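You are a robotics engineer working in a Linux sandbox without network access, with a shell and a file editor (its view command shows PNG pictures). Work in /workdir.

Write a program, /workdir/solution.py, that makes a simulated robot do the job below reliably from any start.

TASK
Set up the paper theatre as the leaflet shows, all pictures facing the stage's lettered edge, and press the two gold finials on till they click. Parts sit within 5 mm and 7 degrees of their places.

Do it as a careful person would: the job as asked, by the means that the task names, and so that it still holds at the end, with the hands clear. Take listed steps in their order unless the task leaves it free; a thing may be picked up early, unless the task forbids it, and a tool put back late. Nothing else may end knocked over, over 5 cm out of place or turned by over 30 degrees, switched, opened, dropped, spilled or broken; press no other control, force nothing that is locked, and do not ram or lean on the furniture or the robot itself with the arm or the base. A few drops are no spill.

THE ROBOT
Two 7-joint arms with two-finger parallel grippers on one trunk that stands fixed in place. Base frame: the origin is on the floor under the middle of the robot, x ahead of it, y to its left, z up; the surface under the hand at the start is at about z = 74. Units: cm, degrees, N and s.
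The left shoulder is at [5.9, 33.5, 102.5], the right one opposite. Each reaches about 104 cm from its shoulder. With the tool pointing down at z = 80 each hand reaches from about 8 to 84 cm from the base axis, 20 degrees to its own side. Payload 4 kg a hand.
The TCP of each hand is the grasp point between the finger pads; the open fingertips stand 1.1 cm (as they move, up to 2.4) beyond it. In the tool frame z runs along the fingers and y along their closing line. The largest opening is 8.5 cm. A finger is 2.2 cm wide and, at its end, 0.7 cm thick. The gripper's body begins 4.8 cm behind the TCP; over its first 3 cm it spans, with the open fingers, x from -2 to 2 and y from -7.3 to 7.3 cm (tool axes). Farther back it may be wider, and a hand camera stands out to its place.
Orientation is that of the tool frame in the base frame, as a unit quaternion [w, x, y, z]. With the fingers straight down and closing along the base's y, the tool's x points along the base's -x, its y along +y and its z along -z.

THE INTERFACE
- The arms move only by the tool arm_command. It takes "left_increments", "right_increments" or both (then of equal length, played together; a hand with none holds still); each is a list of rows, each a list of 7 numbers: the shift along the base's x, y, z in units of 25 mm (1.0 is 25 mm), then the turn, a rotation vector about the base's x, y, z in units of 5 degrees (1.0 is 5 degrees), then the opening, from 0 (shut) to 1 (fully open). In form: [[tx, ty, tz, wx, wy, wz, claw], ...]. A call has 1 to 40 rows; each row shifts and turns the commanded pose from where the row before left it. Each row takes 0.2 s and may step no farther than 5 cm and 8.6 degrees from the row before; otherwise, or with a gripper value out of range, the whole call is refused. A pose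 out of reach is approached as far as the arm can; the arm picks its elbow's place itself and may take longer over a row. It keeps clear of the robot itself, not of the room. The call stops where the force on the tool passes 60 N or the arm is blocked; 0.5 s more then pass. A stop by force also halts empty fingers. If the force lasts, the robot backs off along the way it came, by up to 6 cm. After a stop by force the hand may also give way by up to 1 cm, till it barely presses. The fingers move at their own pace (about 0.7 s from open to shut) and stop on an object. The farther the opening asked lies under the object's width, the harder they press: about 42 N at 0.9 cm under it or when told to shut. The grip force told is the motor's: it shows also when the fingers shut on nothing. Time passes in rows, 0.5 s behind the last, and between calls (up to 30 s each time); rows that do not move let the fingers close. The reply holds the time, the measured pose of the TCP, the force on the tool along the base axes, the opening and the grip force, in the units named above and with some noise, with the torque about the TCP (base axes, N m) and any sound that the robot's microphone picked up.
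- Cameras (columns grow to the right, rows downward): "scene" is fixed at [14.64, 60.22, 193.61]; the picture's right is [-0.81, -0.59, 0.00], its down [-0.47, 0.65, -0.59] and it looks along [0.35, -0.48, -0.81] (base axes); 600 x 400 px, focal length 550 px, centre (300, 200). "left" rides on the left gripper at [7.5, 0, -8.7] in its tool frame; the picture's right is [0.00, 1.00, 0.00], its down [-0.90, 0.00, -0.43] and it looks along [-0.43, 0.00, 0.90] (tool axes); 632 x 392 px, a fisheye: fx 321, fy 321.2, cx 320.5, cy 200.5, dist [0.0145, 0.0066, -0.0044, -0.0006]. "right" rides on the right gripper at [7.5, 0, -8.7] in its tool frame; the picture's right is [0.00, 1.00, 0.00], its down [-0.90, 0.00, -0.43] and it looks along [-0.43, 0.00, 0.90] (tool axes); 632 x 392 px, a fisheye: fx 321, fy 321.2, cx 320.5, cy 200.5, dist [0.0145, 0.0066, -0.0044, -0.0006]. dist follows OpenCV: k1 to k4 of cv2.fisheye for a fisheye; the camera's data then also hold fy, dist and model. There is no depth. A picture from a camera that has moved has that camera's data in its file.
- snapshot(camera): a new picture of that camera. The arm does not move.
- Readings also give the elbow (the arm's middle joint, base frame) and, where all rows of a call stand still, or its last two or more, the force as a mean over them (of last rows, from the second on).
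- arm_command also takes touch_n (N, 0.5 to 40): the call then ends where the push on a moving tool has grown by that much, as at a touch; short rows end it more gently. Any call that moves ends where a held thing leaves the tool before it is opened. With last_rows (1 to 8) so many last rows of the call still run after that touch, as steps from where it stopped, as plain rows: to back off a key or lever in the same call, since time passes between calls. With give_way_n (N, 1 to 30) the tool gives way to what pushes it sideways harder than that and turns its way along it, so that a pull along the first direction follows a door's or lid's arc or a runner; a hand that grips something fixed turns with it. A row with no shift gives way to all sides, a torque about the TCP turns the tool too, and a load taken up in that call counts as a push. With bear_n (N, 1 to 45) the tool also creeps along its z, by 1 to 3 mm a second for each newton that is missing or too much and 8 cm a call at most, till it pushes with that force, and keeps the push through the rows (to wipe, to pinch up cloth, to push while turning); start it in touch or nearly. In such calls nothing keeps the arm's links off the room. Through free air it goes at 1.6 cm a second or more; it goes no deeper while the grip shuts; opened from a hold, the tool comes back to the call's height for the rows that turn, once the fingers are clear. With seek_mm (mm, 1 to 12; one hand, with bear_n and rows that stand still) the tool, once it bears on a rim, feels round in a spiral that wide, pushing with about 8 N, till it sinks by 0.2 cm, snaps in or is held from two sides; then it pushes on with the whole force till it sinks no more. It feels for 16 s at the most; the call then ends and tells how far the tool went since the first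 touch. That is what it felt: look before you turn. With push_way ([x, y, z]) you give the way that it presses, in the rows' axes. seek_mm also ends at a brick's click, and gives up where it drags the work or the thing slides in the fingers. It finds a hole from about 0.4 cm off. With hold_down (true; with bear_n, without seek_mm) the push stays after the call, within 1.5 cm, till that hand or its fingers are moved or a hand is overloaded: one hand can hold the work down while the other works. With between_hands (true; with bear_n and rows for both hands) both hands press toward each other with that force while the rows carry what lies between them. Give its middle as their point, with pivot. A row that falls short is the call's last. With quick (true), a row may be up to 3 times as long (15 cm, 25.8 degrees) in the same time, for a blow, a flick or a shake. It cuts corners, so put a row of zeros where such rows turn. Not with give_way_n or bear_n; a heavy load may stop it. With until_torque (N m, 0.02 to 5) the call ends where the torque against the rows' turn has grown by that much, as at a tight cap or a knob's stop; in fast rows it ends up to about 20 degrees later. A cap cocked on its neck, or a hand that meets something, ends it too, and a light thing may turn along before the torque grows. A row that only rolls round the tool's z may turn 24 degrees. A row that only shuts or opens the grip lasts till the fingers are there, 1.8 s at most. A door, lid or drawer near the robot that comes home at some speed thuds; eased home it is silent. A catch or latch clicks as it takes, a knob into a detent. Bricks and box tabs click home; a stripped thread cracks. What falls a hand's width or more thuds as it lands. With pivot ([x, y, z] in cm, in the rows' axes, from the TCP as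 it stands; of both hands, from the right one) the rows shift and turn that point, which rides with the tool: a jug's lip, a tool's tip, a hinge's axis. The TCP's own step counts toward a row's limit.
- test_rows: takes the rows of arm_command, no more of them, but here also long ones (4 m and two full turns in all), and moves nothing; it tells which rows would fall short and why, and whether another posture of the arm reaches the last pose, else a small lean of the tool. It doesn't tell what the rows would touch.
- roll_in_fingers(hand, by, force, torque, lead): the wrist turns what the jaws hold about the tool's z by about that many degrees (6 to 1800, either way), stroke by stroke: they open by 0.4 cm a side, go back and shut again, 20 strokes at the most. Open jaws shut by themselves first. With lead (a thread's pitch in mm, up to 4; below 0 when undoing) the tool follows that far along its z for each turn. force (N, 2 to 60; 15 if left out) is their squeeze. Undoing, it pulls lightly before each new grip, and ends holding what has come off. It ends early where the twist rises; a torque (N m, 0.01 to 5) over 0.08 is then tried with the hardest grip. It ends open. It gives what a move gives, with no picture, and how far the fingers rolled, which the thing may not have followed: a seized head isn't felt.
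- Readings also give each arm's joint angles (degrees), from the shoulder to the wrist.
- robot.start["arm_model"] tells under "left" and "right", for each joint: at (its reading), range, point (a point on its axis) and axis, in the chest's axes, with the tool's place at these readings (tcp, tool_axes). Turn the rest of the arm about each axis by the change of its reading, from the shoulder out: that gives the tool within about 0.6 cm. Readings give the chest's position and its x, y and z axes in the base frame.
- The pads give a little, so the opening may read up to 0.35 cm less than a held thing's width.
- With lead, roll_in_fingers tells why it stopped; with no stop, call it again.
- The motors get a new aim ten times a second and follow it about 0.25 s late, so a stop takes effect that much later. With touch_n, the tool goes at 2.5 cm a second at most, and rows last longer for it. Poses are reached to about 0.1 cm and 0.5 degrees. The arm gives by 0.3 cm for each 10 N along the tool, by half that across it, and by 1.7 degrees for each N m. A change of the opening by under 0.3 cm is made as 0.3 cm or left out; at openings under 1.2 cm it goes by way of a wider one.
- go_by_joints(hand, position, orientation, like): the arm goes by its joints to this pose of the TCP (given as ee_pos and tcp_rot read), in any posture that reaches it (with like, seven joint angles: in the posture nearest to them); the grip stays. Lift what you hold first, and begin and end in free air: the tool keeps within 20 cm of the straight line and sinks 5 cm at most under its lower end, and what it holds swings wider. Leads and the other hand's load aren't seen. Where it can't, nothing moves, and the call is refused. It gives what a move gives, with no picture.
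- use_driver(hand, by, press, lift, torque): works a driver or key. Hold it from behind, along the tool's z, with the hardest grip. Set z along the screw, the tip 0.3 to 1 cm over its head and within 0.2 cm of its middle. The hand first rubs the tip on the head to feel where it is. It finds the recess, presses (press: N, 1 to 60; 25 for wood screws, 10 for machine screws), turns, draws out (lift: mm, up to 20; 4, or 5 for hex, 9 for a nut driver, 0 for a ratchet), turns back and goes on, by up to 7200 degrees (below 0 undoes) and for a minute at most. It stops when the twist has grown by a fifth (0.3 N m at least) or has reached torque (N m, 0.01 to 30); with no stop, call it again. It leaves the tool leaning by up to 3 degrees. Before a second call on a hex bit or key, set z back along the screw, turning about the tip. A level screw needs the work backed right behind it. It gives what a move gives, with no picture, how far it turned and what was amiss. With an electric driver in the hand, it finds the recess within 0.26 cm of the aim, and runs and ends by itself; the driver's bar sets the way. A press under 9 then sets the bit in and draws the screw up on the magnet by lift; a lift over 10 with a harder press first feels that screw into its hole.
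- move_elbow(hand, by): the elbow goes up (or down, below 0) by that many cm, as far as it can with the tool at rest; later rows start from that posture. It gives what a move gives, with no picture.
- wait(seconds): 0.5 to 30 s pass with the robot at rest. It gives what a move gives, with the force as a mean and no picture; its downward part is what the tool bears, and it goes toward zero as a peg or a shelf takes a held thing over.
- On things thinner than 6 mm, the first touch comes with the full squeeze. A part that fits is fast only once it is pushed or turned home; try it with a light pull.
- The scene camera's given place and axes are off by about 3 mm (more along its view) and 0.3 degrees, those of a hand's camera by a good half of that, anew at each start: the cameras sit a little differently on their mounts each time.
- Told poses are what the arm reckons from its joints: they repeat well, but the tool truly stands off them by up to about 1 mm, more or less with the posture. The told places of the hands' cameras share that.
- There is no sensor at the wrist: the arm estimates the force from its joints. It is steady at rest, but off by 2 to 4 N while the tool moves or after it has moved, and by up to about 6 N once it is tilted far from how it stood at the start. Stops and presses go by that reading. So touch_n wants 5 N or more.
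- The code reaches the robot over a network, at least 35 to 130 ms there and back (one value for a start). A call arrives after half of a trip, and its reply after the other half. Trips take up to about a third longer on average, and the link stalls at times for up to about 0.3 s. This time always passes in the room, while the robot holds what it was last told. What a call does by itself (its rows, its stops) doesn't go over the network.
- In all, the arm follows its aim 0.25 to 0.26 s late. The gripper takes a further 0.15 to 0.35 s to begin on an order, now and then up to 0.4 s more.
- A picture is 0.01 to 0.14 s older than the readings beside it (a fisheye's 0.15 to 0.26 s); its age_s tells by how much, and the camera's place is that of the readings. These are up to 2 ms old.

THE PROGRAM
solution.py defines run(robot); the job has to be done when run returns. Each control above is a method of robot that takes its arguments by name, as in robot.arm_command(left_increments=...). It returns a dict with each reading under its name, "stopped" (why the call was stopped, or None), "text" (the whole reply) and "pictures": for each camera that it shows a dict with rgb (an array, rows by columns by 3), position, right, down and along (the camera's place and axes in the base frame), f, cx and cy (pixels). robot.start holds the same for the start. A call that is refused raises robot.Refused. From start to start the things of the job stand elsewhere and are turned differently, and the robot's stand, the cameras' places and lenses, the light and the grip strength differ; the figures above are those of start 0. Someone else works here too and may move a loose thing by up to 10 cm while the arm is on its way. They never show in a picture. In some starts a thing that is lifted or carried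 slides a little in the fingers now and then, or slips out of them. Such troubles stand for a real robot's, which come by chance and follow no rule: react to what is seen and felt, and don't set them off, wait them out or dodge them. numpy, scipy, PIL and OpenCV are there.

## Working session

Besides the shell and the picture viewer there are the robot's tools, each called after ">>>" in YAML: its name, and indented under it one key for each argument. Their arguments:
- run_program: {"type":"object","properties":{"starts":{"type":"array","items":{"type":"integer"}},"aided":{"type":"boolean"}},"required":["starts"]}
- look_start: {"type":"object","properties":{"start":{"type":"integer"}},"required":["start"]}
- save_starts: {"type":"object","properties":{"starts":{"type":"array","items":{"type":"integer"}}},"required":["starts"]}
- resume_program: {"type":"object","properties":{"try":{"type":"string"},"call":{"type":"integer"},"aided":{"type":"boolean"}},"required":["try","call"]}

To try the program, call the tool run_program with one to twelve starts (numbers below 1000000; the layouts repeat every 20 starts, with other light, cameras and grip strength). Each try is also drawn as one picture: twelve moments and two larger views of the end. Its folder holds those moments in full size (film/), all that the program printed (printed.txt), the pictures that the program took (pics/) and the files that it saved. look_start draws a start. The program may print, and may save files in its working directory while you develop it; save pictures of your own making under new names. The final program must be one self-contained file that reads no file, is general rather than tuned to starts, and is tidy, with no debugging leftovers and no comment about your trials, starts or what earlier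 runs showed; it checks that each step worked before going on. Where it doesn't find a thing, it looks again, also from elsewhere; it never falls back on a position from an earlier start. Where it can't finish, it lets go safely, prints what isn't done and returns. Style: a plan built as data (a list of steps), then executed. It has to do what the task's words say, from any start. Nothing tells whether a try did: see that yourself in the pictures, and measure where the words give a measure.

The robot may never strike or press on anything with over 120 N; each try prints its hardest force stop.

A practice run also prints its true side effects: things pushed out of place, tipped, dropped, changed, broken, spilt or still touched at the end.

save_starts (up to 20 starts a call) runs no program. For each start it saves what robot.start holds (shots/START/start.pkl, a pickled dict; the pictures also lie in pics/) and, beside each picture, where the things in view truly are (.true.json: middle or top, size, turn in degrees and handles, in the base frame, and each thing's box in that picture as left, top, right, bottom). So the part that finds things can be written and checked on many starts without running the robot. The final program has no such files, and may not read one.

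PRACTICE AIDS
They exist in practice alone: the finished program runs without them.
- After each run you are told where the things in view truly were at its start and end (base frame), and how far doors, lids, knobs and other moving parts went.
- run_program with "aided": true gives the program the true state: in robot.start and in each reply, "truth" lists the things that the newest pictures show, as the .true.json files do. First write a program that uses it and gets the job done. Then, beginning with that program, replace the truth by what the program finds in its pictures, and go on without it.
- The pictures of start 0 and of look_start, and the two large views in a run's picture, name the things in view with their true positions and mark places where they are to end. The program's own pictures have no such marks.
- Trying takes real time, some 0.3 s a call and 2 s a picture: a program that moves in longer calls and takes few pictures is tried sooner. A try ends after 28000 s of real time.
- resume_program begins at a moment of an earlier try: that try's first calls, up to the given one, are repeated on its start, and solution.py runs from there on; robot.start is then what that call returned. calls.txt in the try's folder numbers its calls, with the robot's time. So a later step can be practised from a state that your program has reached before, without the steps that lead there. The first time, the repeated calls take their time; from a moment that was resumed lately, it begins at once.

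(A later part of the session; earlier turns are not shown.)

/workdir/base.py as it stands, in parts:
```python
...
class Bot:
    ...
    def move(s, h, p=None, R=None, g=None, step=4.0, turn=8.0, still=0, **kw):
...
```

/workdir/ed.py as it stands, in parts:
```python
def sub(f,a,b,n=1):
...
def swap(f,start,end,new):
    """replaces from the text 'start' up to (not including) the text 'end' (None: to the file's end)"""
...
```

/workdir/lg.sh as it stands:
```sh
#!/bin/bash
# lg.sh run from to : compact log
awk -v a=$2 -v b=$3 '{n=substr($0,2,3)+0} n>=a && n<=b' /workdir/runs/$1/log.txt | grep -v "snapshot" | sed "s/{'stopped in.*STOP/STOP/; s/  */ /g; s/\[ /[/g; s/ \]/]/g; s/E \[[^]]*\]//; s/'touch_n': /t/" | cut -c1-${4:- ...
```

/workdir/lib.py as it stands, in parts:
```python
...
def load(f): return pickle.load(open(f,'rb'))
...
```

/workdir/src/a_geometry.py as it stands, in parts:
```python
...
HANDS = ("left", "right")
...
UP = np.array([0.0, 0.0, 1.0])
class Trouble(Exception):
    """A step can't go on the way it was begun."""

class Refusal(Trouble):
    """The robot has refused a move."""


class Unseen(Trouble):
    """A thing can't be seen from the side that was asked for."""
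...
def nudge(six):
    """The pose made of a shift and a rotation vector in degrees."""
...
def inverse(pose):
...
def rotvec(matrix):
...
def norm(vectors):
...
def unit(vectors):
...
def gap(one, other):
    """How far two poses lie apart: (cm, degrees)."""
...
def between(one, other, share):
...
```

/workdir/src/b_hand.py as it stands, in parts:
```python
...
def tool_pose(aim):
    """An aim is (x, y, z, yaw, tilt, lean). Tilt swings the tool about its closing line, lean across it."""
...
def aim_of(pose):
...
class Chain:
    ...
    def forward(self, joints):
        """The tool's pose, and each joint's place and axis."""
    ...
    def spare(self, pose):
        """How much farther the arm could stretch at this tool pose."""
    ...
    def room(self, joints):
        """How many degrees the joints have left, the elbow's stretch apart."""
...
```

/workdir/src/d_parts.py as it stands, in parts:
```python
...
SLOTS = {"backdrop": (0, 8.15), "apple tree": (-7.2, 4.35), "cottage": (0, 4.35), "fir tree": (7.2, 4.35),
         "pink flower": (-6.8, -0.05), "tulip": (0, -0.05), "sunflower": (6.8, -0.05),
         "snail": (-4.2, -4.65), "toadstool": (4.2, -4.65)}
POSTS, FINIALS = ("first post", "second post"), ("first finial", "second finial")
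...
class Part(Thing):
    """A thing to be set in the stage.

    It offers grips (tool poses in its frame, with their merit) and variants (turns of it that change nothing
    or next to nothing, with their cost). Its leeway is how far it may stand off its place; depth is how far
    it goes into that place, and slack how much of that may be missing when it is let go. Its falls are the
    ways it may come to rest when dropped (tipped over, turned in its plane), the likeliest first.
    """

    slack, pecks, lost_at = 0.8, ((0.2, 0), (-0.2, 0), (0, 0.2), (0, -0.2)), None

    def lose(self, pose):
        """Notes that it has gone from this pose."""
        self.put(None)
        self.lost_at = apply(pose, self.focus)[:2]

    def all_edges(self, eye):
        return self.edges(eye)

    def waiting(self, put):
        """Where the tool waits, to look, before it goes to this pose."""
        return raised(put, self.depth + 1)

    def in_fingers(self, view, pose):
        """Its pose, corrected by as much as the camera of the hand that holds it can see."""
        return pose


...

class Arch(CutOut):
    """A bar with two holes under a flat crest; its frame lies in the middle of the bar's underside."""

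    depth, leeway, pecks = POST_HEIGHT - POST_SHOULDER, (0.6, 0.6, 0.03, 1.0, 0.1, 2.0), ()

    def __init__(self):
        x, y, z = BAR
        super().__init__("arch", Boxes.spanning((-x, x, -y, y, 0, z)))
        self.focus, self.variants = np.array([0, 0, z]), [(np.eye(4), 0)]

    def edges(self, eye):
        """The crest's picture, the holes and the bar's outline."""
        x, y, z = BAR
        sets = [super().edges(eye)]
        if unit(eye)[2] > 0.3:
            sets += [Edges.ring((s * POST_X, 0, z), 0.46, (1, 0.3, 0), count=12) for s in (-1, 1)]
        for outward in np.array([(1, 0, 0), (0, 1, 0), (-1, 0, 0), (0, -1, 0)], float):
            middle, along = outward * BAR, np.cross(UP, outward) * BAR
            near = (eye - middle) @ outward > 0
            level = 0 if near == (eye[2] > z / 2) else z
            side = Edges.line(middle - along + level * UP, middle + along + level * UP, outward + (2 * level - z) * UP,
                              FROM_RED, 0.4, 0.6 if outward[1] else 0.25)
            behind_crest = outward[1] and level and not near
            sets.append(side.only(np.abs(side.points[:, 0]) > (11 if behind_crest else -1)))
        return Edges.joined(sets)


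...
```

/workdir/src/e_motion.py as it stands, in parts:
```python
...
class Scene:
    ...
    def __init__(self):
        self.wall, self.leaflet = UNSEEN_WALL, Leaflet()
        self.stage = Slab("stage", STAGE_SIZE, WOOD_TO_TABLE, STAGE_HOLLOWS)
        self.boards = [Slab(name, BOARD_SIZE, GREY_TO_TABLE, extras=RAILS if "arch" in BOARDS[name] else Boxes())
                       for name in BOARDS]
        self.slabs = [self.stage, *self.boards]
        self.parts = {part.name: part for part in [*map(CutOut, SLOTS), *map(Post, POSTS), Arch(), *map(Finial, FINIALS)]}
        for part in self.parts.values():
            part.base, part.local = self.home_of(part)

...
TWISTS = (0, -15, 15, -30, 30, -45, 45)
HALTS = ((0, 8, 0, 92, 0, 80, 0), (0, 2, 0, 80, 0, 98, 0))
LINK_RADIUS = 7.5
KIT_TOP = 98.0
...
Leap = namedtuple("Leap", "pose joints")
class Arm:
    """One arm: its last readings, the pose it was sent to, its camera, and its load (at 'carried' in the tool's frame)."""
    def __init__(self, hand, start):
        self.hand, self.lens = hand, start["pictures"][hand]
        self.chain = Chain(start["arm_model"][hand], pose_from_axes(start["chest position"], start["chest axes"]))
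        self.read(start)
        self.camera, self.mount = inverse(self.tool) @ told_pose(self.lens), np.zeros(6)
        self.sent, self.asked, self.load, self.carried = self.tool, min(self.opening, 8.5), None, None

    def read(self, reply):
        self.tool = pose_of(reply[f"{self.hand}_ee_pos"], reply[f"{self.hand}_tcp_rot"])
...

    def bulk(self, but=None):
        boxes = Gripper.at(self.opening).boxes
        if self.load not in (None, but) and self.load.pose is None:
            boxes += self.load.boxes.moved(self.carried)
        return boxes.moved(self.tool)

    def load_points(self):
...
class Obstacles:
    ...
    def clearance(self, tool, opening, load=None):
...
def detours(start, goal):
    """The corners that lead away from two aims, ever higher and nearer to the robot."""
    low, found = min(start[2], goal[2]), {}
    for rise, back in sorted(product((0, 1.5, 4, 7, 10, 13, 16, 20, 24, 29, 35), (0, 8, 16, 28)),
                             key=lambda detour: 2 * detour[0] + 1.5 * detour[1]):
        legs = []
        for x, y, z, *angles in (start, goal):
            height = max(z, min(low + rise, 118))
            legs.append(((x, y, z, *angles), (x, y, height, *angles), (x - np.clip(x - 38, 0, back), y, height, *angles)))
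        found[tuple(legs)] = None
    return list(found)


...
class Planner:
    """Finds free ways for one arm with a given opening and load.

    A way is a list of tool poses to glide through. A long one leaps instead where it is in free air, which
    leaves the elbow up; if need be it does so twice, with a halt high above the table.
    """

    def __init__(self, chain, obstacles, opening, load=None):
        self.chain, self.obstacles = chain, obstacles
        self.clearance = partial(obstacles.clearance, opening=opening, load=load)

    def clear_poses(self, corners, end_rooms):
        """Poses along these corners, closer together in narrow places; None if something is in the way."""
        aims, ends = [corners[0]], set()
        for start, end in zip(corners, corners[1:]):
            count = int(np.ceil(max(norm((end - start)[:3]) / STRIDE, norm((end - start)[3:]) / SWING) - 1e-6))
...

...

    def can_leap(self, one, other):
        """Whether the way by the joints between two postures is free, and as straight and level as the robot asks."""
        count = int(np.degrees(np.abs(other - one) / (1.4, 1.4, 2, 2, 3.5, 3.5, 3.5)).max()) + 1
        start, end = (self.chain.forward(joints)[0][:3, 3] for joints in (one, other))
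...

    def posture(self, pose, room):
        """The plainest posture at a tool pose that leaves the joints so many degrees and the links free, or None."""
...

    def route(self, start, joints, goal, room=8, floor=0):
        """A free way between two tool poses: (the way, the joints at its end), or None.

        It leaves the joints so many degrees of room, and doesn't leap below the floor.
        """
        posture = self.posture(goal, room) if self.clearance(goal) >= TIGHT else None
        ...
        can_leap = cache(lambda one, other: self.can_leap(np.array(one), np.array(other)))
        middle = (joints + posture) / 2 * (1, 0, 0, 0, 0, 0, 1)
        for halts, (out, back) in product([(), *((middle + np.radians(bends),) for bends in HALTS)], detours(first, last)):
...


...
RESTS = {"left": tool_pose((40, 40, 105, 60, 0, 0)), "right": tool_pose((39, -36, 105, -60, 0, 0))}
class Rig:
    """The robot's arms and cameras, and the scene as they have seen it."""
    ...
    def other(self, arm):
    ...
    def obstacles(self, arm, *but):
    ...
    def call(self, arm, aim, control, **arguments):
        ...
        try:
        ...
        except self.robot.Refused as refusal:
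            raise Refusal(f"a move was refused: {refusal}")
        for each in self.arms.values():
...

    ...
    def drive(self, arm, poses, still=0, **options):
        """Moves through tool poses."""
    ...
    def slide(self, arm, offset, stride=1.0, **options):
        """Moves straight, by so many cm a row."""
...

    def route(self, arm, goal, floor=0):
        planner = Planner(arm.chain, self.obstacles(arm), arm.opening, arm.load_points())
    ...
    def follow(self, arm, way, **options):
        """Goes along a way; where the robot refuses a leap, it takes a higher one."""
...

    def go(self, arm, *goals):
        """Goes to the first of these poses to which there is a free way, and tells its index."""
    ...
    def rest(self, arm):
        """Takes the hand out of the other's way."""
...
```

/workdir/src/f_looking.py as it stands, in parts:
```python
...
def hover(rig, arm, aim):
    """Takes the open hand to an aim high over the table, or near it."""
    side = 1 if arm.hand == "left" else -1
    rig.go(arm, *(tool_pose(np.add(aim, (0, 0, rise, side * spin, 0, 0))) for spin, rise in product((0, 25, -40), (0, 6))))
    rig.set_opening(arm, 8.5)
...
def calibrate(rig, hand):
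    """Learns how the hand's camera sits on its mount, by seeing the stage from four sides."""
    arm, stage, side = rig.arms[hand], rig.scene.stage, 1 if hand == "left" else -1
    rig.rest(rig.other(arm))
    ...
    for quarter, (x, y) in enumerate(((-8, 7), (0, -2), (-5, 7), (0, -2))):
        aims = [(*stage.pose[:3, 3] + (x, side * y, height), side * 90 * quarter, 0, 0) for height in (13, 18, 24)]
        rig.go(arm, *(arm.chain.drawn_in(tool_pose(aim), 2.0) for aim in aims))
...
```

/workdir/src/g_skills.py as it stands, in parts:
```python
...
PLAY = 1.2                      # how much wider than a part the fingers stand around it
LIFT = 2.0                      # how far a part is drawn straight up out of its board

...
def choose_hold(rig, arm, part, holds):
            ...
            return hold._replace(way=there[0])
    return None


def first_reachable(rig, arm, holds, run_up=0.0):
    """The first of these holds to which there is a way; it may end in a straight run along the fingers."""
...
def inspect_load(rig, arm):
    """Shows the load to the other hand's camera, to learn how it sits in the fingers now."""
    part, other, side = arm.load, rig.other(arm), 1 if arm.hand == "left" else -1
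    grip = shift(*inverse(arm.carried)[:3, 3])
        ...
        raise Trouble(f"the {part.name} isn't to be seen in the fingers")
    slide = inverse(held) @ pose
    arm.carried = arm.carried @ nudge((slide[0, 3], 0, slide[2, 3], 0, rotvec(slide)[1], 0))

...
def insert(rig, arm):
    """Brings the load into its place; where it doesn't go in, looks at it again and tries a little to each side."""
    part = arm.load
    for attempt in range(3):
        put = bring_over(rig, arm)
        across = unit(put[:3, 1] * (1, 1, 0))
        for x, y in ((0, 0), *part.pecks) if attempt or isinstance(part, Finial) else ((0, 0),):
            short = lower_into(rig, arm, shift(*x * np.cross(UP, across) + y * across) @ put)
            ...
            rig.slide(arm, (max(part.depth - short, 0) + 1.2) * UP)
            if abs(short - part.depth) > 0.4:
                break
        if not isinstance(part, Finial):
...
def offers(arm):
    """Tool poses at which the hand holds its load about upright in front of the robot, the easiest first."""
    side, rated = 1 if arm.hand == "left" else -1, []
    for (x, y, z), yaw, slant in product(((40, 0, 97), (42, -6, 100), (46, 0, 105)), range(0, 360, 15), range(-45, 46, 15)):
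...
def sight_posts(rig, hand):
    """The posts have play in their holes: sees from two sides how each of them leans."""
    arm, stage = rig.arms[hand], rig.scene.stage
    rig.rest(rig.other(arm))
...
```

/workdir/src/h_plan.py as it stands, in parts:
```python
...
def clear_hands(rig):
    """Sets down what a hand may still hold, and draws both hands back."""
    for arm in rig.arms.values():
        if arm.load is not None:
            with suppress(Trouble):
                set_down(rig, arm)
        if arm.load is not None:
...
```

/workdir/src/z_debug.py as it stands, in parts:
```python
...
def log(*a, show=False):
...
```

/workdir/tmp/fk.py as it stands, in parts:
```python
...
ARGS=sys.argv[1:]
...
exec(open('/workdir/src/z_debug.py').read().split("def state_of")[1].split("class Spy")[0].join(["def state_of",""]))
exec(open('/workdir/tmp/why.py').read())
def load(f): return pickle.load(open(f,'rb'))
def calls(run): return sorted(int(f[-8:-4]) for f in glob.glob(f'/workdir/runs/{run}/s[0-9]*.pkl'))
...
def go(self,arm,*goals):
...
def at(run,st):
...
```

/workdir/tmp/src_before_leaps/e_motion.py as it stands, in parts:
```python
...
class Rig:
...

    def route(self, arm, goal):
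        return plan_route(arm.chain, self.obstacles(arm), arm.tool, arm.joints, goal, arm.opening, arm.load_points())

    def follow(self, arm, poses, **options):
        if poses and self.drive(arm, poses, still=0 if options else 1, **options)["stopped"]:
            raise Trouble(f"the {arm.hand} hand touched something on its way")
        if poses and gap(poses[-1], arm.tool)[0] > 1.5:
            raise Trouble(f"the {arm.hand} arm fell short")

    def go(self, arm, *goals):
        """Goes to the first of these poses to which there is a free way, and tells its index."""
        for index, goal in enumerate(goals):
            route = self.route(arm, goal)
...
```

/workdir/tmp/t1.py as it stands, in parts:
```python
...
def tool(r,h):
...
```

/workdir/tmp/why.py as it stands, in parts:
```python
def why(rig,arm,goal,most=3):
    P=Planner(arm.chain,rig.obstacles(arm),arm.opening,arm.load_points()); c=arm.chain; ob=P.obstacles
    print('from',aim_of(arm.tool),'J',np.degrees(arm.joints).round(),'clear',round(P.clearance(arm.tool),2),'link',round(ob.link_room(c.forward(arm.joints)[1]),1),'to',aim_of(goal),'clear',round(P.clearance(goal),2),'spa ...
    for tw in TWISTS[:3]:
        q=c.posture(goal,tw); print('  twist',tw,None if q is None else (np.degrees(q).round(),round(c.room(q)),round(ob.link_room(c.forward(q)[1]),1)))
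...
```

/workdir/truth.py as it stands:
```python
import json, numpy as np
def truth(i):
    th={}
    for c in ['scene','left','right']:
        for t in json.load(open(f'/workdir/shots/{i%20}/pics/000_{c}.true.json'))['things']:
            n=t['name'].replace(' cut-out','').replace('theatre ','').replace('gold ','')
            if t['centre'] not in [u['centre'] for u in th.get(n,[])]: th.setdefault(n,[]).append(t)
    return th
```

```bash
cd /workdir; cat > tmp/t9.py <<'E'
exec(open('/workdir/lib.py').read())
import re,os
def metrics(c,q0,q1):
    g=np.array([c.forward(q0+(q1-q0)*t)[0][2,:3] for t in np.linspace(0,1,41)])
    ang=lambda a,b: np.degrees(np.arccos(np.clip(a@b,-1,1)))
    seg=unit(np.linspace(g[0],g[-1],41)); 
    return np.array([ang(g[0],g[-1]), ang(g,seg.T).min(1).max(), ang(g,g[0]).max()-ang(g[0],g[-1]), np.minimum(ang(g,g[0]),ang(g,g[-1])).max(), np.diag(ang(g,seg.T)).max(), (ang(g,g[0])+ang(g,g[-1])).max()-ang(g[0],g[-1])]).round()
rows=[]
for run in sorted(os.listdir('runs')):
    if run[:3] not in('021','024'): continue
    class D: start=load(f'runs/{run}/first.pkl')
    rig=Rig(D); mv={m[0]:m for m in load(f'runs/{run}/moves.pkl')}; last={}
    for l in open(f'runs/{run}/log.txt'):
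        m=re.match(r'\[ *(\d+) +\d+\] (go_b|arm_) (\w) \d+ (J \[[^]]*\])?.*?\[([^]]*)\] F .*? op (\S+) (\S+)',l)
        r=re.match(r"\[ *(\d+) +\d+\] REFUSED.*'hand': '(\w).*'like': (\[[^]]*\])",l)
        if r:
            h='left' if r[2]=='l' else 'right'; rows.append(('REF',run,r[1],metrics(rig.arms[h].chain,last[h],np.radians(eval(r[3]))))); continue
        if not m: continue
        h='left' if m[3]=='l' else 'right'; c=rig.arms[h].chain; P=tool_pose([float(x) for x in m[5].split()])
        if m[2]=='go_b':
            q=np.radians([float(x) for x in m[4][3:-1].split()])
            if float(m[7])>15 and float(m[6])>0.2: rows.append(('ok',run,m[1],metrics(c,last[h],q)))
        elif int(m[1]) in mv: q=np.radians(mv[int(m[1])][5])
        else:
            q=c.follow(last.get(h,rig.arms[h].joints),P)[0]
            if q is None: q=c.posture(P,0)
        last[h]=q
print('ends,offseg,overshoot,offends,offinterp,excess')
seen=set()
for r in rows:
    if r[0]=='REF' and tuple(r[3]) not in seen: seen.add(tuple(r[3])); print(*r)
ok=[r for r in rows if r[0]=='ok']; print(len(ok),np.max([r[3] for r in ok],0))
for r in sorted(ok,key=lambda r:-r[3][1])[:8]: print(*r)
c=rig.arms['right'].chain
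for a,b in (([-12,4,-7,102,1,74,125],[20,45,15,95,4,89,-163]),([-12,35,-8,119,-34,35,-49],[-11,72,-15,81,-12,95,159]),([-19,30,-2,118,16,45,28],[-5,69,-31,84,26,105,165])): print('REF',metrics(c,np.radians(a),np.radians(b)))
E
python3 tmp/t9.py
```

```text
ends,offseg,overshoot,offends,offinterp,excess
REF 024_start120 173 [  0.  67.  67.  67.  67. 134.]
REF 024_start120 174 [  0.  64.  63.  64.  64. 127.]
REF 024_start120 175 [  0.  61.  61.  61.  61. 121.]
REF 024_start120 182 [  2.  70.  68.  70.  71. 140.]
REF 024_start120 182 [  2.  65.  63.  65.  66. 130.]
REF 024_start126 368 [90. 45.  0. 59. 52. 31.]
REF 024_start126 369 [90. 45.  0. 60. 53. 31.]
REF 024_start126 376 [66. 47.  0. 53. 68. 64.]
197 [98. 50. 22. 64. 58. 43.]
ok 021_start107 276 [98. 50.  0. 64. 52. 33.]
ok 021_start117 260 [88. 49.  0. 61. 58. 40.]
ok 024_start123 416 [98. 49.  0. 63. 50. 31.]
ok 024_start123 345 [92. 47.  0. 61. 48. 32.]
ok 024_start124 373 [92. 47.  0. 60. 49. 31.]
ok 021_start107 337 [92. 46.  0. 60. 47. 31.]
ok 021_start117 321 [90. 45.  0. 60. 51. 31.]
ok 024_start122 442 [92. 45.  0. 59. 47. 29.]
REF [50. 36.  0. 40. 52. 49.]
REF [95. 49.  0. 63. 54. 34.]
REF [83. 43.  0. 55. 45. 32.]
```

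```bash
cd /workdir; python3 - <<'E'
s=open('tmp/t9.py').read()
i=s.index("    return np.array([ang"); j=s.index("\n",i)
s=s[:i]+"""    T=[c.forward(q0+(q1-q0)*t)[0] for t in np.linspace(0,1,41)]
    sl=[gap(T[k],between(T[0],T[-1],k/40))[1] for k in range(41)]
    near=[min(gap(T[k],between(T[0],T[-1],j/20))[1] for j in range(21)) for k in range(0,41,2)]
    tl=ang(g,np.array([0,0,-1.]))
    return np.array([ang(g[0],g[-1]), ang(g,g[-1]).max()-ang(g[0],g[-1]), max(sl), max(near), tl.max()-max(tl[0],tl[-1]), np.degrees(q1-q0)[6], np.diag(ang(g,seg.T)).max(), np.degrees(np.linalg.norm(np.diff(g,axis=0),axis=1).sum())]).round()"""+s[j:]
s=s.replace("'ends,offseg,overshoot,offends,offinterp,excess'","'ends,over_end,slerp,nearslerp,tiltover,dJ7,offinterp,path'")
s=s.replace("for r in sorted(ok,key=lambda r:-r[3][1])[:8]: print(*r)","for k in (1,6):\n    for r in sorted(ok,key=lambda r:-r[3][k])[:6]: print(*r)")
open('tmp/t10.py','w').write(s)
E
python3 tmp/t10.py
```

```text
ends,over_end,slerp,nearslerp,tiltover,dJ7,offinterp,path
REF 024_start120 173 [  0.  67.  70.  67.   1. 269.  67. 194.]
REF 024_start120 174 [  0.  63.  66.  64.   0. 258.  64. 181.]
REF 024_start120 175 [  0.  61.  63.  61.   0. 249.  61. 171.]
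REF 024_start120 182 [   2.   70.   74.   71.    1. -275.   71.  204.]
REF 024_start120 182 [   2.   65.   68.   66.    0. -260.   66.  187.]
REF 024_start126 368 [  90.    0.  177.  141.    0. -244.   52.  128.]
REF 024_start126 369 [  90.    0.  176.  142.    0. -245.   53.  128.]
REF 024_start126 376 [  66.   30.  178.  140.    0. -289.   68.  175.]
REF 024_start126 376 [  66.   30.  178.  140.    0. -288.   68.  174.]
REF 024_start126 376 [  66.   29.  178.  139.    0. -287.   68.  174.]
REF 024_start126 376 [  66.   29.  177.  139.    0. -286.   68.  173.]
197 [ 98.  21. 180. 137.   2. 269.  58. 140.]
ok 024_start122 508 [   0.   21.   22.   22.    0. -174.   22.   59.]
ok 021_start107 92 [  1.  20.  22.  20.   0. 151.  20.  51.]
ok 024_start123 365 [   0.   20.   20.   20.    0. -176.   20.   54.]
ok 024_start129 464 [  0.  18. 180.  97.   0. 137.  18.  46.]
ok 024_start124 439 [   0.   16.   17.   17.    0. -143.   17.   39.]
ok 021_start108 220 [   0.   12.   12.   12.    0. -187.   12.   34.]
ok 021_start117 260 [  88.    9.  179.  123.    0. -221.   58.  140.]
ok 021_start107 276 [  98.    2.  179.   97.    0. -185.   52.  139.]
ok 021_start117 321 [  90.    2.  178.  120.    0. -238.   51.  129.]
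ok 024_start123 416 [  98.    1.   16.   16.    0. -153.   50.  136.]
ok 024_start124 373 [ 92.   1. 178. 112.   0. 215.  49. 131.]
ok 024_start123 345 [ 92.   2. 179.  91.   0. 166.  48. 132.]
REF [  50.   22.  179.  139.    0. -288.   52.  137.]
REF [ 95.   4. 178. 112.   0. 208.  54. 138.]
REF [ 83.   4. 178.  90.   0. 137.  45. 124.]
```

```bash
cd /workdir; ./lg.sh 024_start120 376 395 200 | grep -v "fit gold\|measure_finial slab" | cut -c1-175; grep -n "def tab_half" -B12 -A12 src/d_parts.py | cut -c1-170
```

```text
[376 804] arm_ r 1 [62.85 5.42 95.53 175.73 -10. 0.09] F [-3.2 -0.7 1.4] op 1.48 0.2  
[377 807] arm_ r 14 [63.92 17.68 96.95 175.58 -40.14 0.09] F [-2.8 0.2 -1.2] op 1.48 0.0  
[379 808] fit track slab share 0.67 n 387 moved [-0.02 -0.11 0.] [0. 0. 0.] at [62.52 -2.18 77.] 176.2 
[379 808] fit measure arch share 0.79 n 126 moved [-0.04 0.13 -0.13] [-0.93 0.35 0.34] at [63.06 5.52 91.47] 176.6 [(379, [63.0, 5.6, 93.9], 176.0, 0)]
[379 808] STEP 16 press_finial right first finial cpu 67
[380 810] arm_ r 1 [63.91 17.68 96.95 175.58 -40.14 0.09] F [-2.8 0.2 -1.1] op 8.48 0.1  
[381 812] arm_ r 4 [63.87 17.64 102.96 175.58 -40.14 0.09] F [-0.7 -1.6 -2.3] op 8.48 0.1  
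[382 816] go_b r 0 J [-8. 17. 4. 92. -5. 50. 10.] [57.97 -41.72 102.99 175.68 -19.94 0.06] F [-2.3 -1.2 -0.4] op 8.48 0.0  
[383 818] arm_ r 7 [57.96 -41.66 82.93 175.68 -19.94 0.06] F [-2.1 -1.1 0.3] op 8.48 0.0  
[386 822] arm_ r 10 [54.95 -49.44 80.61 115.58 -0.1 -0.06] F [-1.9 -1. 1.7] op 8.48 0.0  
[388 824] fit measure_finial first finial share 0.96 n 93 moved [-0. -0.01 0.02] [1.18 0.52 0.] at [66.38 -52.55 75.08] -97.5 [(388, [78.1, -31.7, 76.6], -38.0, 95), (388, [66
[388 824] fit measure_finial first finial share 0.67 n 58 moved [0.02 -0. 0.02] [-3.03 -6.2 0.] at [66.37 -52.54 75.08] -81.4 [(388, [78.1, -31.7, 76.6], -38.0, 95), (388, [66
[388 824] fit measure_finial first finial share 0.64 n 56 moved [-0.01 0.01 0.01] [7.87 -6.04 -0.] at [66.35 -52.55 75.11] 107.5 [(388, [78.1, -31.7, 76.6], -38.0, 95), (388, 
[388 824] fit measure_finial first finial share 0.96 n 94 moved [-0. -0. 0.02] [10.45 14.12 0.] at [66.37 -52.55 75.09] -66.3 [(388, [78.1, -31.7, 76.6], -38.0, 95), (388, [66
[388 824] fit measure_finial first finial share 0.34 n 23 moved [0.11 -0.02 0.] [0. 0. 0.] at [66.46 -52.58 75.5] 0.0 [(388, [78.1, -31.7, 76.6], -38.0, 95), (388, [66.3, -52.
[388 824] TROUBLE the right hand finds no grip for the first finial
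[389 859] arm_ r 8 {t20} [54.86 -49.49 92.63 115.58 -0.1 -0.06] F [-0.4 -0.3 0.] op 8.48 0.0  
[389 859] TROUBLE the right hand has no free way
[390 869] arm_ r 8 {t20} [54.75 -49.51 99.1 115.58 -0.1 -0.06] F [-2. 0.7 -0.8] op 8.48 0.1  
[390 869] TROUBLE the right hand has no free way
[390 869] TROUBLE the right hand has no free way
[390 869] TROUBLE the right hand has no free way
[390 869] TROUBLE the right hand has no free way
[390 869] TROUBLE the right hand has no free way
[390 869] END cpu 129
87-# The stage's slots, (x, y) on its top with the lettered edge toward -y, as the leaflet fills them.
88-SLOTS = {"backdrop": (0, 8.15), "apple tree": (-7.2, 4.35), "cottage": (0, 4.35), "fir tree": (7.2, 4.35),
89-         "pink flower": (-6.8, -0.05), "tulip": (0, -0.05), "sunflower": (6.8, -0.05),
90-         "snail": (-4.2, -4.65), "toadstool": (4.2, -4.65)}
91-POSTS, FINIALS = ("first post", "second post"), ("first finial", "second finial")
92-PLACES = {name: shift(x, y, -TAB) for name, (x, y) in SLOTS.items()}
93-PLACES["arch"] = shift(0, POST_Y, POST_SHOULDER - POST_DEPTH)
94-for post, finial, side in zip(POSTS, FINIALS, (1, -1)):
95-    PLACES[post] = shift(side * POST_X, POST_Y, -POST_DEPTH)
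96-    PLACES[finial] = raised(PLACES[post], POST_SHOULDER + BAR[2] + BALL_HEIGHT)
97-
98-
99:def tab_half(name):
100-    return 8.0 if name == "backdrop" else 1.5
101-
102-
103-def slab_edges(size, to_table, eye):
104-    """The rim of a slab's top: against its own darker side where that shows, else against the table."""
105-    sides = []
106-    for outward in np.array([(1, 0, 0), (0, 1, 0), (-1, 0, 0), (0, -1, 0)], float):
107-        middle, along = outward * size / 2, np.cross(UP, outward) * size / 2
108-        shown = (eye - middle) @ outward / norm(eye - middle) * size[2] > 0.12
109-        sides.append(Edges.line(middle - along, middle + along, outward,
110-                                DARKER if shown else to_table, 1.0 if shown else 0.4, spacing=0.7))
111-    return Edges.joined(sides)
```

View /workdir/runs/024_start120/film.png

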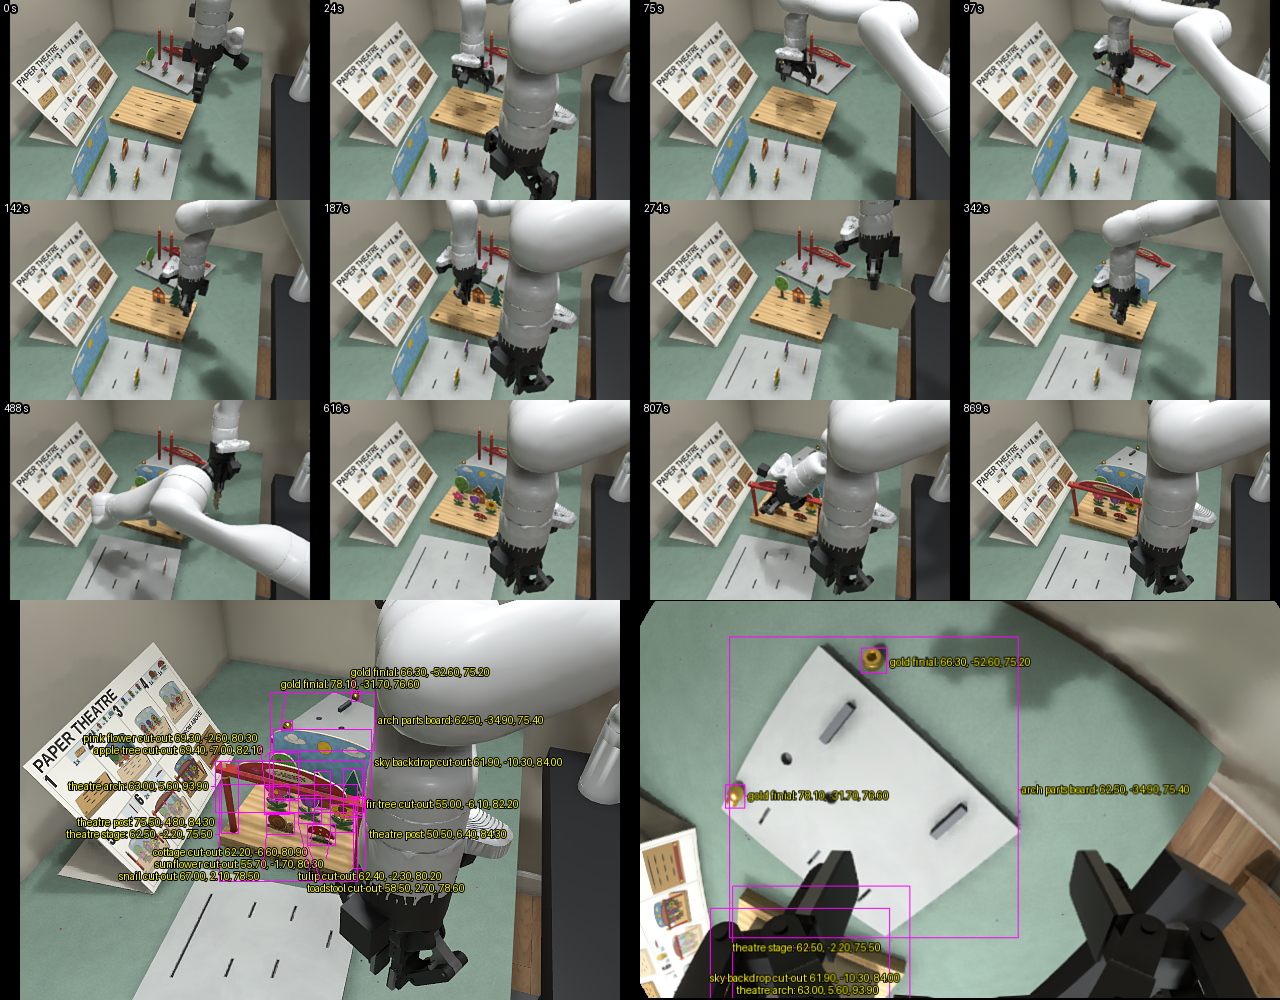

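```bash
cd /workdir; cat > tmp/t6.py <<'E'
exec(open('/workdir/tmp/fk.py').read())
run='024_start120'
rig=at(run,load(f'/workdir/runs/{run}/s0388.pkl')['state']); a=rig.arms['right']
print('wall',rig.scene.wall, np.degrees(a.joints).round(), a.chain.room(a.joints))
why(rig,a,RESTS['right'])
rig.slide(a,12*UP); why(rig,a,RESTS['right'])
print(a.chain.forward(a.joints)[1].round())
E
python3 tmp/t6.py; grep -n "wall" runs/024_start120/log.txt | head -3
```

```text
wall -61.5 [ -4.  44.  24.  91. -22.  49. -28.] 42.9
from [ 54.9 -49.4  80.6 115.6  -0.1  -0.1] J [ -4.  44.  24.  91. -22.  49. -28.] clear 1.02 link 4.6 to [ 39. -36. 105. -60.   0.   0.] clear 2.0 spare 26.3
  twist 0 (array([ -5.,   4.,   0., 102.,   0.,  74., 125.]), 43, np.float64(18.0))
  twist -15 (array([-19.,   4., -15., 101.,   1.,  74., 124.]), 43, np.float64(18.0))
  twist 15 (array([  9.,   4.,  15., 102.,  -1.,  74., 127.]), 43, np.float64(18.0))
   lllolooloolooolooloooolooooolooooolooooooooo 
from [ 54.9 -49.4  92.6 115.6  -0.1  -0.1] J [ -2.  35.  27.  83. -17.  65. -32.] clear 1.02 link 4.6 to [ 39. -36. 105. -60.   0.   0.] clear 2.0 spare 26.3
  twist 0 (array([ -5.,   4.,   0., 102.,   0.,  74., 125.]), 43, np.float64(18.0))
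  twist -15 (array([-19.,   4., -15., 101.,   1.,  74., 124.]), 43, np.float64(18.0))
  twist 15 (array([  9.,   4.,  15., 102.,  -1.,  74., 127.]), 43, np.float64(18.0))
   lllolooloolooolooloooolooooolooooooooooo 
[[  6. -33.  90.]
 [  6. -34. 102.]
 [ 18. -35. 120.]
 [ 30. -35. 137.]
 [ 47. -44. 128.]
 [ 55. -49. 124.]
 [ 55. -49. 107.]]
```

```bash
cd /workdir; cat > tmp/e.py <<'E'
from ed import *
sub('a','''class Refusal(Trouble):
    """The robot has refused a move."""


''','')
sub('e','''            raise Refusal(f"a move was refused: {refusal}")''','''            arm.sway /= 2
            raise Trouble(f"a move was refused: {refusal}")''')
sub('e','''HALTS = ((0, 8, 0, 92, 0, 80, 0), (0, 2, 0, 80, 0, 98, 0))
''','''HALTS = ((8, 0, 92, 0, 80), (2, 0, 80, 0, 98))      # the second to sixth joint with the hand high above the table
SWAY = 25.0                     # how far a load may tip, in a leap, off the straight way between its two attitudes
''')
sub('e','''self.tool, min(self.opening, 8.5), None, None
''','''self.tool, min(self.opening, 8.5), None, None
        self.sway = SWAY
''')
sub('e','''    """The corners that lead away from two aims, ever higher and nearer to the robot."""''','''    """The corners that lead away from two aims: ever higher, nearer to the robot and farther from the wall."""''')
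sub('e','''            legs.append(((x, y, z, *angles), (x, y, height, *angles), (x - np.clip(x - 38, 0, back), y, height, *angles)))''',
'''            drawn = x - np.clip(x - 38, 0, back), y + np.clip(-42 - y, 0, back)
            legs.append(((x, y, z, *angles), (x, y, height, *angles), (*drawn, height, *angles)))''')
swap('e','    """Finds free ways for one arm with a given opening and load.','    def clear_poses(','''    """Finds free ways for one arm with a given opening and load.

    A way is a list of tool poses to glide through. A long one leaps instead where it is in free air, which
    leaves the elbow up; if need be it does so several times, with halts between.
    """

    def __init__(self, arm, obstacles, opening, load=None):
        self.chain, self.obstacles, self.sway = arm.chain, obstacles, 180 if load is None else arm.sway
        self.clearance = partial(obstacles.clearance, opening=opening, load=load)

''')
sub('e','''    def can_leap(self, one, other):
        """Whether the way by the joints between two postures is free, and as straight and level as the robot asks."""
''','''    def sways(self, one, other):
        """Whether the way by the joints between two postures would tip the load too far."""
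        ups = np.array([self.chain.forward(joints)[0][2, :3] for joints in np.linspace(one, other, 9)])
        return (ups * unit(np.linspace(ups[0], ups[-1], 9))).sum(1).min() < np.cos(np.radians(self.sway))

    def upright(self, joints):
        """The posture near this one with the fingers pointing straight down, or None."""
        aim = aim_of(self.chain.forward(joints)[0])
        joints = self.chain.follow(joints, tool_pose((*aim[:4], 0, 0)), np.arange(7) != 2)[0]
        return joints if joints is not None and self.chain.room(joints) > 3 else None

    def halts(self, one, other, high):
        """The choices of halts between two postures: high above the table, or so that the tool spins upright."""
        if high:
            return [[np.array([(one[0] + other[0]) / 2, *np.radians(high), end[6]]) for end in (one, other)]]
        if not self.sways(one, other):
            return [[]]
        halts = [halt for halt in map(self.upright, (one, other)) if halt is not None]
        return [[halt] for halt in halts] + [halts]

    def can_leap(self, one, other):
        """Whether the way by the joints between two postures is free, and as straight and level as the robot asks."""
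        if self.sways(one, other):
            return False
''')
sub('e','''    def route(self, start, joints, goal, room=8, floor=0):
        """A free way between two tool poses: (the way, the joints at its end), or None.

        It leaves the joints so many degrees of room, and doesn't leap below the floor.
        """''','''    def route(self, start, joints, goal, room=8):
        """A free way between two tool poses that leaves the joints so many degrees: (the way, those joints), or None."""''')
swap('e','        middle = (joints + posture) / 2','        return None\n\n\n# ---------------------------------------------------------------- the robot','''        for high, (out, back) in product((None, *HALTS), detours(first, last)):
            if leave(out) and arrive(back):
                (rising, one), (sinking, other) = leave(out), arrive(back)
                for halts in self.halts(one, other, high) if self.chain.spare(sinking[-1]) > 1.5 else ():
                    if all(starmap(can_leap, pairwise(map(tuple, (one, *halts, other))))):
                        leaps = [Leap(self.chain.forward(halt)[0], halt) for halt in halts] + [Leap(sinking[-1], other)]
                        return [*rising[1:], *leaps, *sinking[-2::-1]], posture
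''')
swap('e','    def route(self, arm, goal, floor=0):','    def go(self, arm, *goals):','''    def route(self, arm, goal):
        return Planner(arm, self.obstacles(arm), arm.opening, arm.load_points()).route(arm.tool, arm.joints, goal)

    def follow(self, arm, way, **options):
        for leaping, steps in groupby(way, lambda step: isinstance(step, Leap)):
            if leaping:
                for leap in steps:
                    self.leap(arm, *leap)
            elif self.drive(arm, list(steps), still=0 if options else 1, **options)["stopped"]:
                raise Trouble(f"the {arm.hand} hand touched something on its way")

''')
import re
s=open('/workdir/src/g_skills.py').read().replace('Planner(arm.chain,','Planner(arm,'); open('/workdir/src/g_skills.py','w').write(s)
s=open('/workdir/tmp/why.py').read().replace('Planner(arm.chain,','Planner(arm,'); open('/workdir/tmp/why.py','w').write(s)
sub('f','''    for arm in rig.arms.values():
        if arm not in arms:
            rig.rest(arm)
''','''    for arm in sorted(rig.arms.values(), key=Arm.outboard):
        if arm not in arms or arm.outboard() < 12:
            rig.rest(arm)
''')
sub('e','''    def bulk(self, but=None):''','''    def outboard(self):
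        """How far the hand is to its own side of the robot's middle."""
        return self.side * self.tool[1, 3]

    def bulk(self, but=None):''')
sub('e','''        self.hand, self.lens = hand, start["pictures"][hand]''','''        self.hand, self.side, self.lens = hand, 1 if hand == "left" else -1, start["pictures"][hand]''')
sub('f','''    side = 1 if arm.hand == "left" else -1
    rig.go(arm, *(tool_pose(np.add(aim, (0, 0, rise, side * spin, 0, 0)))''','''    rig.go(arm, *(tool_pose(np.add(aim, (0, 0, rise, arm.side * spin, 0, 0)))''')
sub('f','''    arm, stage, side = rig.arms[hand], rig.scene.stage, 1 if hand == "left" else -1''','''    arm, stage = rig.arms[hand], rig.scene.stage''')
sub('f','''(x, side * y, height), side * 90 * quarter''','''(x, arm.side * y, height), arm.side * 90 * quarter''')
sub('g','''    part, other, side = arm.load, rig.other(arm), 1 if arm.hand == "left" else -1''','''    part, other, side = arm.load, rig.other(arm), arm.side''')
sub('g','''    side, rated = 1 if arm.hand == "left" else -1, []''','''    side, rated = arm.side, []''')
sub('g','''    slide = inverse(held) @ pose
    arm.carried = arm.carried @ nudge((slide[0, 3], 0, slide[2, 3], 0, rotvec(slide)[1], 0))''','''    slide = inverse(held @ grip) @ pose @ grip
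    sideways = slide[0, 3] if abs(slide[0, 3]) > ARMS_DISAGREE else 0
    arm.carried = arm.carried @ grip @ nudge((sideways, 0, slide[2, 3], 0, rotvec(slide)[1], 0)) @ inverse(grip)''')
sub('g','''LIFT = 2.0 ''','''ARMS_DISAGREE = 0.35            # by how much one hand's camera may misplace the other hand
LIFT = 2.0 ''')
sub('g','''        for x, y in ((0, 0), *part.pecks) if attempt or isinstance(part, Finial) else ((0, 0),):''','''        for x, y in ((0, 0), *part.pecks):''')
sub('g','''            if abs(short - part.depth) > 0.4:
                break''','''            if short > part.depth + 0.4:
                break''')
sub('g','''    """Brings the load into its place; where it doesn't go in, looks at it again and tries a little to each side."""
    part = arm.load
    for attempt in range(3):''','''    """Brings the load into its place; where it doesn't go in, tries a little to each side, then looks at it again."""
    part = arm.load
    for _ in range(3):''')
sub('d','''slack, pecks, lost_at = 0.8, ((0.2, 0), (-0.2, 0), (0, 0.2), (0, -0.2)), None''','''slack, pecks, lost_at = 0.8, ((0, 0.2), (0, -0.2), (0.25, 0), (-0.25, 0)), None''')
sub('d','''class Arch(CutOut):''','''class Backdrop(CutOut):
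    """Its tab is so long that it goes halfway in, askew, when one corner catches on the end of the slot."""

    slack, pecks = 0.4, ((0.4, 0), (-0.4, 0), (0, 0.2), (0, -0.2))


class Arch(CutOut):''')
sub('e','''        self.parts = {part.name: part for part in [*map(CutOut, SLOTS), *map(Post, POSTS), Arch(), *map(Finial, FINIALS)]}''',
'''        cut_outs = [(Backdrop if name == "backdrop" else CutOut)(name) for name in SLOTS]
        self.parts = {part.name: part for part in [*cut_outs, *map(Post, POSTS), Arch(), *map(Finial, FINIALS)]}''')
E
PYTHONPATH=$PYTHONPATH:/workdir python3 tmp/e.py; grep -n "Planner(" src/*.py tmp/*.py fake.py | grep -v "Planner(arm," | cut -c1-120
cat > tmp/t11.py <<'E'
"""fuzz: from random free poses, is there a way to rest?"""
exec(open('/workdir/tmp/fk.py').read())
rs=np.random.RandomState(int(ARGS[0])); bad=0;n=0; T=[]
for run in ARGS[1:]:
    cs=calls(run); rig=at(run,load(f'/workdir/runs/{run}/s{cs[-1]:04d}.pkl')['state'])
    for a in rig.arms.values():
        a.load=None; a.tool=RESTS[a.hand]; a.joints=a.chain.posture(a.tool,0)
    k=0
    while k<25:
        a=rig.arms[HANDS[rs.randint(2)]]; op=rs.choice([1.5,3.4,8.5])
        aim=(rs.uniform(30,80),a.side*rs.uniform(-15,58),rs.uniform(77,100),rs.uniform(-180,180),rs.uniform(-45,45),0); P=tool_pose(aim)
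        pl=Planner(a,rig.obstacles(a),op); c=pl.clearance(P)
        if c<0.3 or c>=2 and rs.rand()<.9: continue
        q=pl.posture(P,8)
        if q is None: continue
        k+=1; t=time.time(); r=pl.route(P,q,RESTS[a.hand]); T.append(time.time()-t)
        if r is None:
            keep=a.tool,a.joints,a.opening; a.tool,a.joints,a.opening=P,q,op
            back=None
            print(run,a.hand,op,end=' '); why(rig,a,RESTS[a.hand],0); a.tool,a.joints,a.opening=keep; bad+=1
print(bad,len(T),np.mean(T),np.max(T))
E
sed -i 's/for tw in TWISTS\[:3\]:/for tw in TWISTS[:most]:/' tmp/why.py
(python3 tmp/t11.py 0 024_start120 024_start122 024_start123 > tmp/f1.txt &  python3 tmp/t11.py 1 024_start124 024_start125 024_start126 > tmp/f2.txt; wait); cat tmp/f1.txt tmp/f2.txt | cut -c1-170
```

```text
024_start120 right 3.4 from [ 55.3 -38.8  79.2   5.4  39.5   0. ] J [ -15.   41.    0.  133. -157.   34.   -4.] clear 1.33 link 13.4 to [ 39. -36. 105. -60.   0.   0.] cl
   lllolooloooooooooooooooooooooooooooooooooooo 
024_start122 left 1.5 from [ 65.   10.2  81.3 -39.3  42.4   0. ] J [  13.   45.    0.  108. -124.   22.  -33.] clear 1.48 link 16.5 to [ 40.  40. 105.  60.   0.   0.] cle
   llllolloloollooooooooooooooooooooooooooooooo 
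024_start122 right 3.4 from [ 47.1 -12.4  85.3  42.   36.    0. ] J [  17.   27.    0.  135. -135.   21.  -22.] clear 1.13 link 18.1 to [ 39. -36. 105. -60.   0.   0.] cl
   llooooooooooooooooooooooooooooooo 
024_start122 right 3.4 from [  51.3   -4.6   80.  -165.9  -42.7    0. ] J [  32.   44.  -15.  127.  135.   40. -158.] clear 0.35 link 14.5 to [ 39. -36. 105. -60.   0.   
   llooooooooooooooooooooooooooooooo 
4 75 0.15288625399271646 1.2662785053253174
024_start125 right 3.4 from [ 55.7 -40.7  93.5  35.7  39.9   0. ] J [-30.  25.   0. 113. -62.  42. -66.] clear 1.28 link 1.2 to [ 39. -36. 105. -60.   0.   0.] clear 2.0 
   lllolooloolooolooloooolooooolooooooooooo 
1 75 0.11558560053507487 0.77762770652771
```

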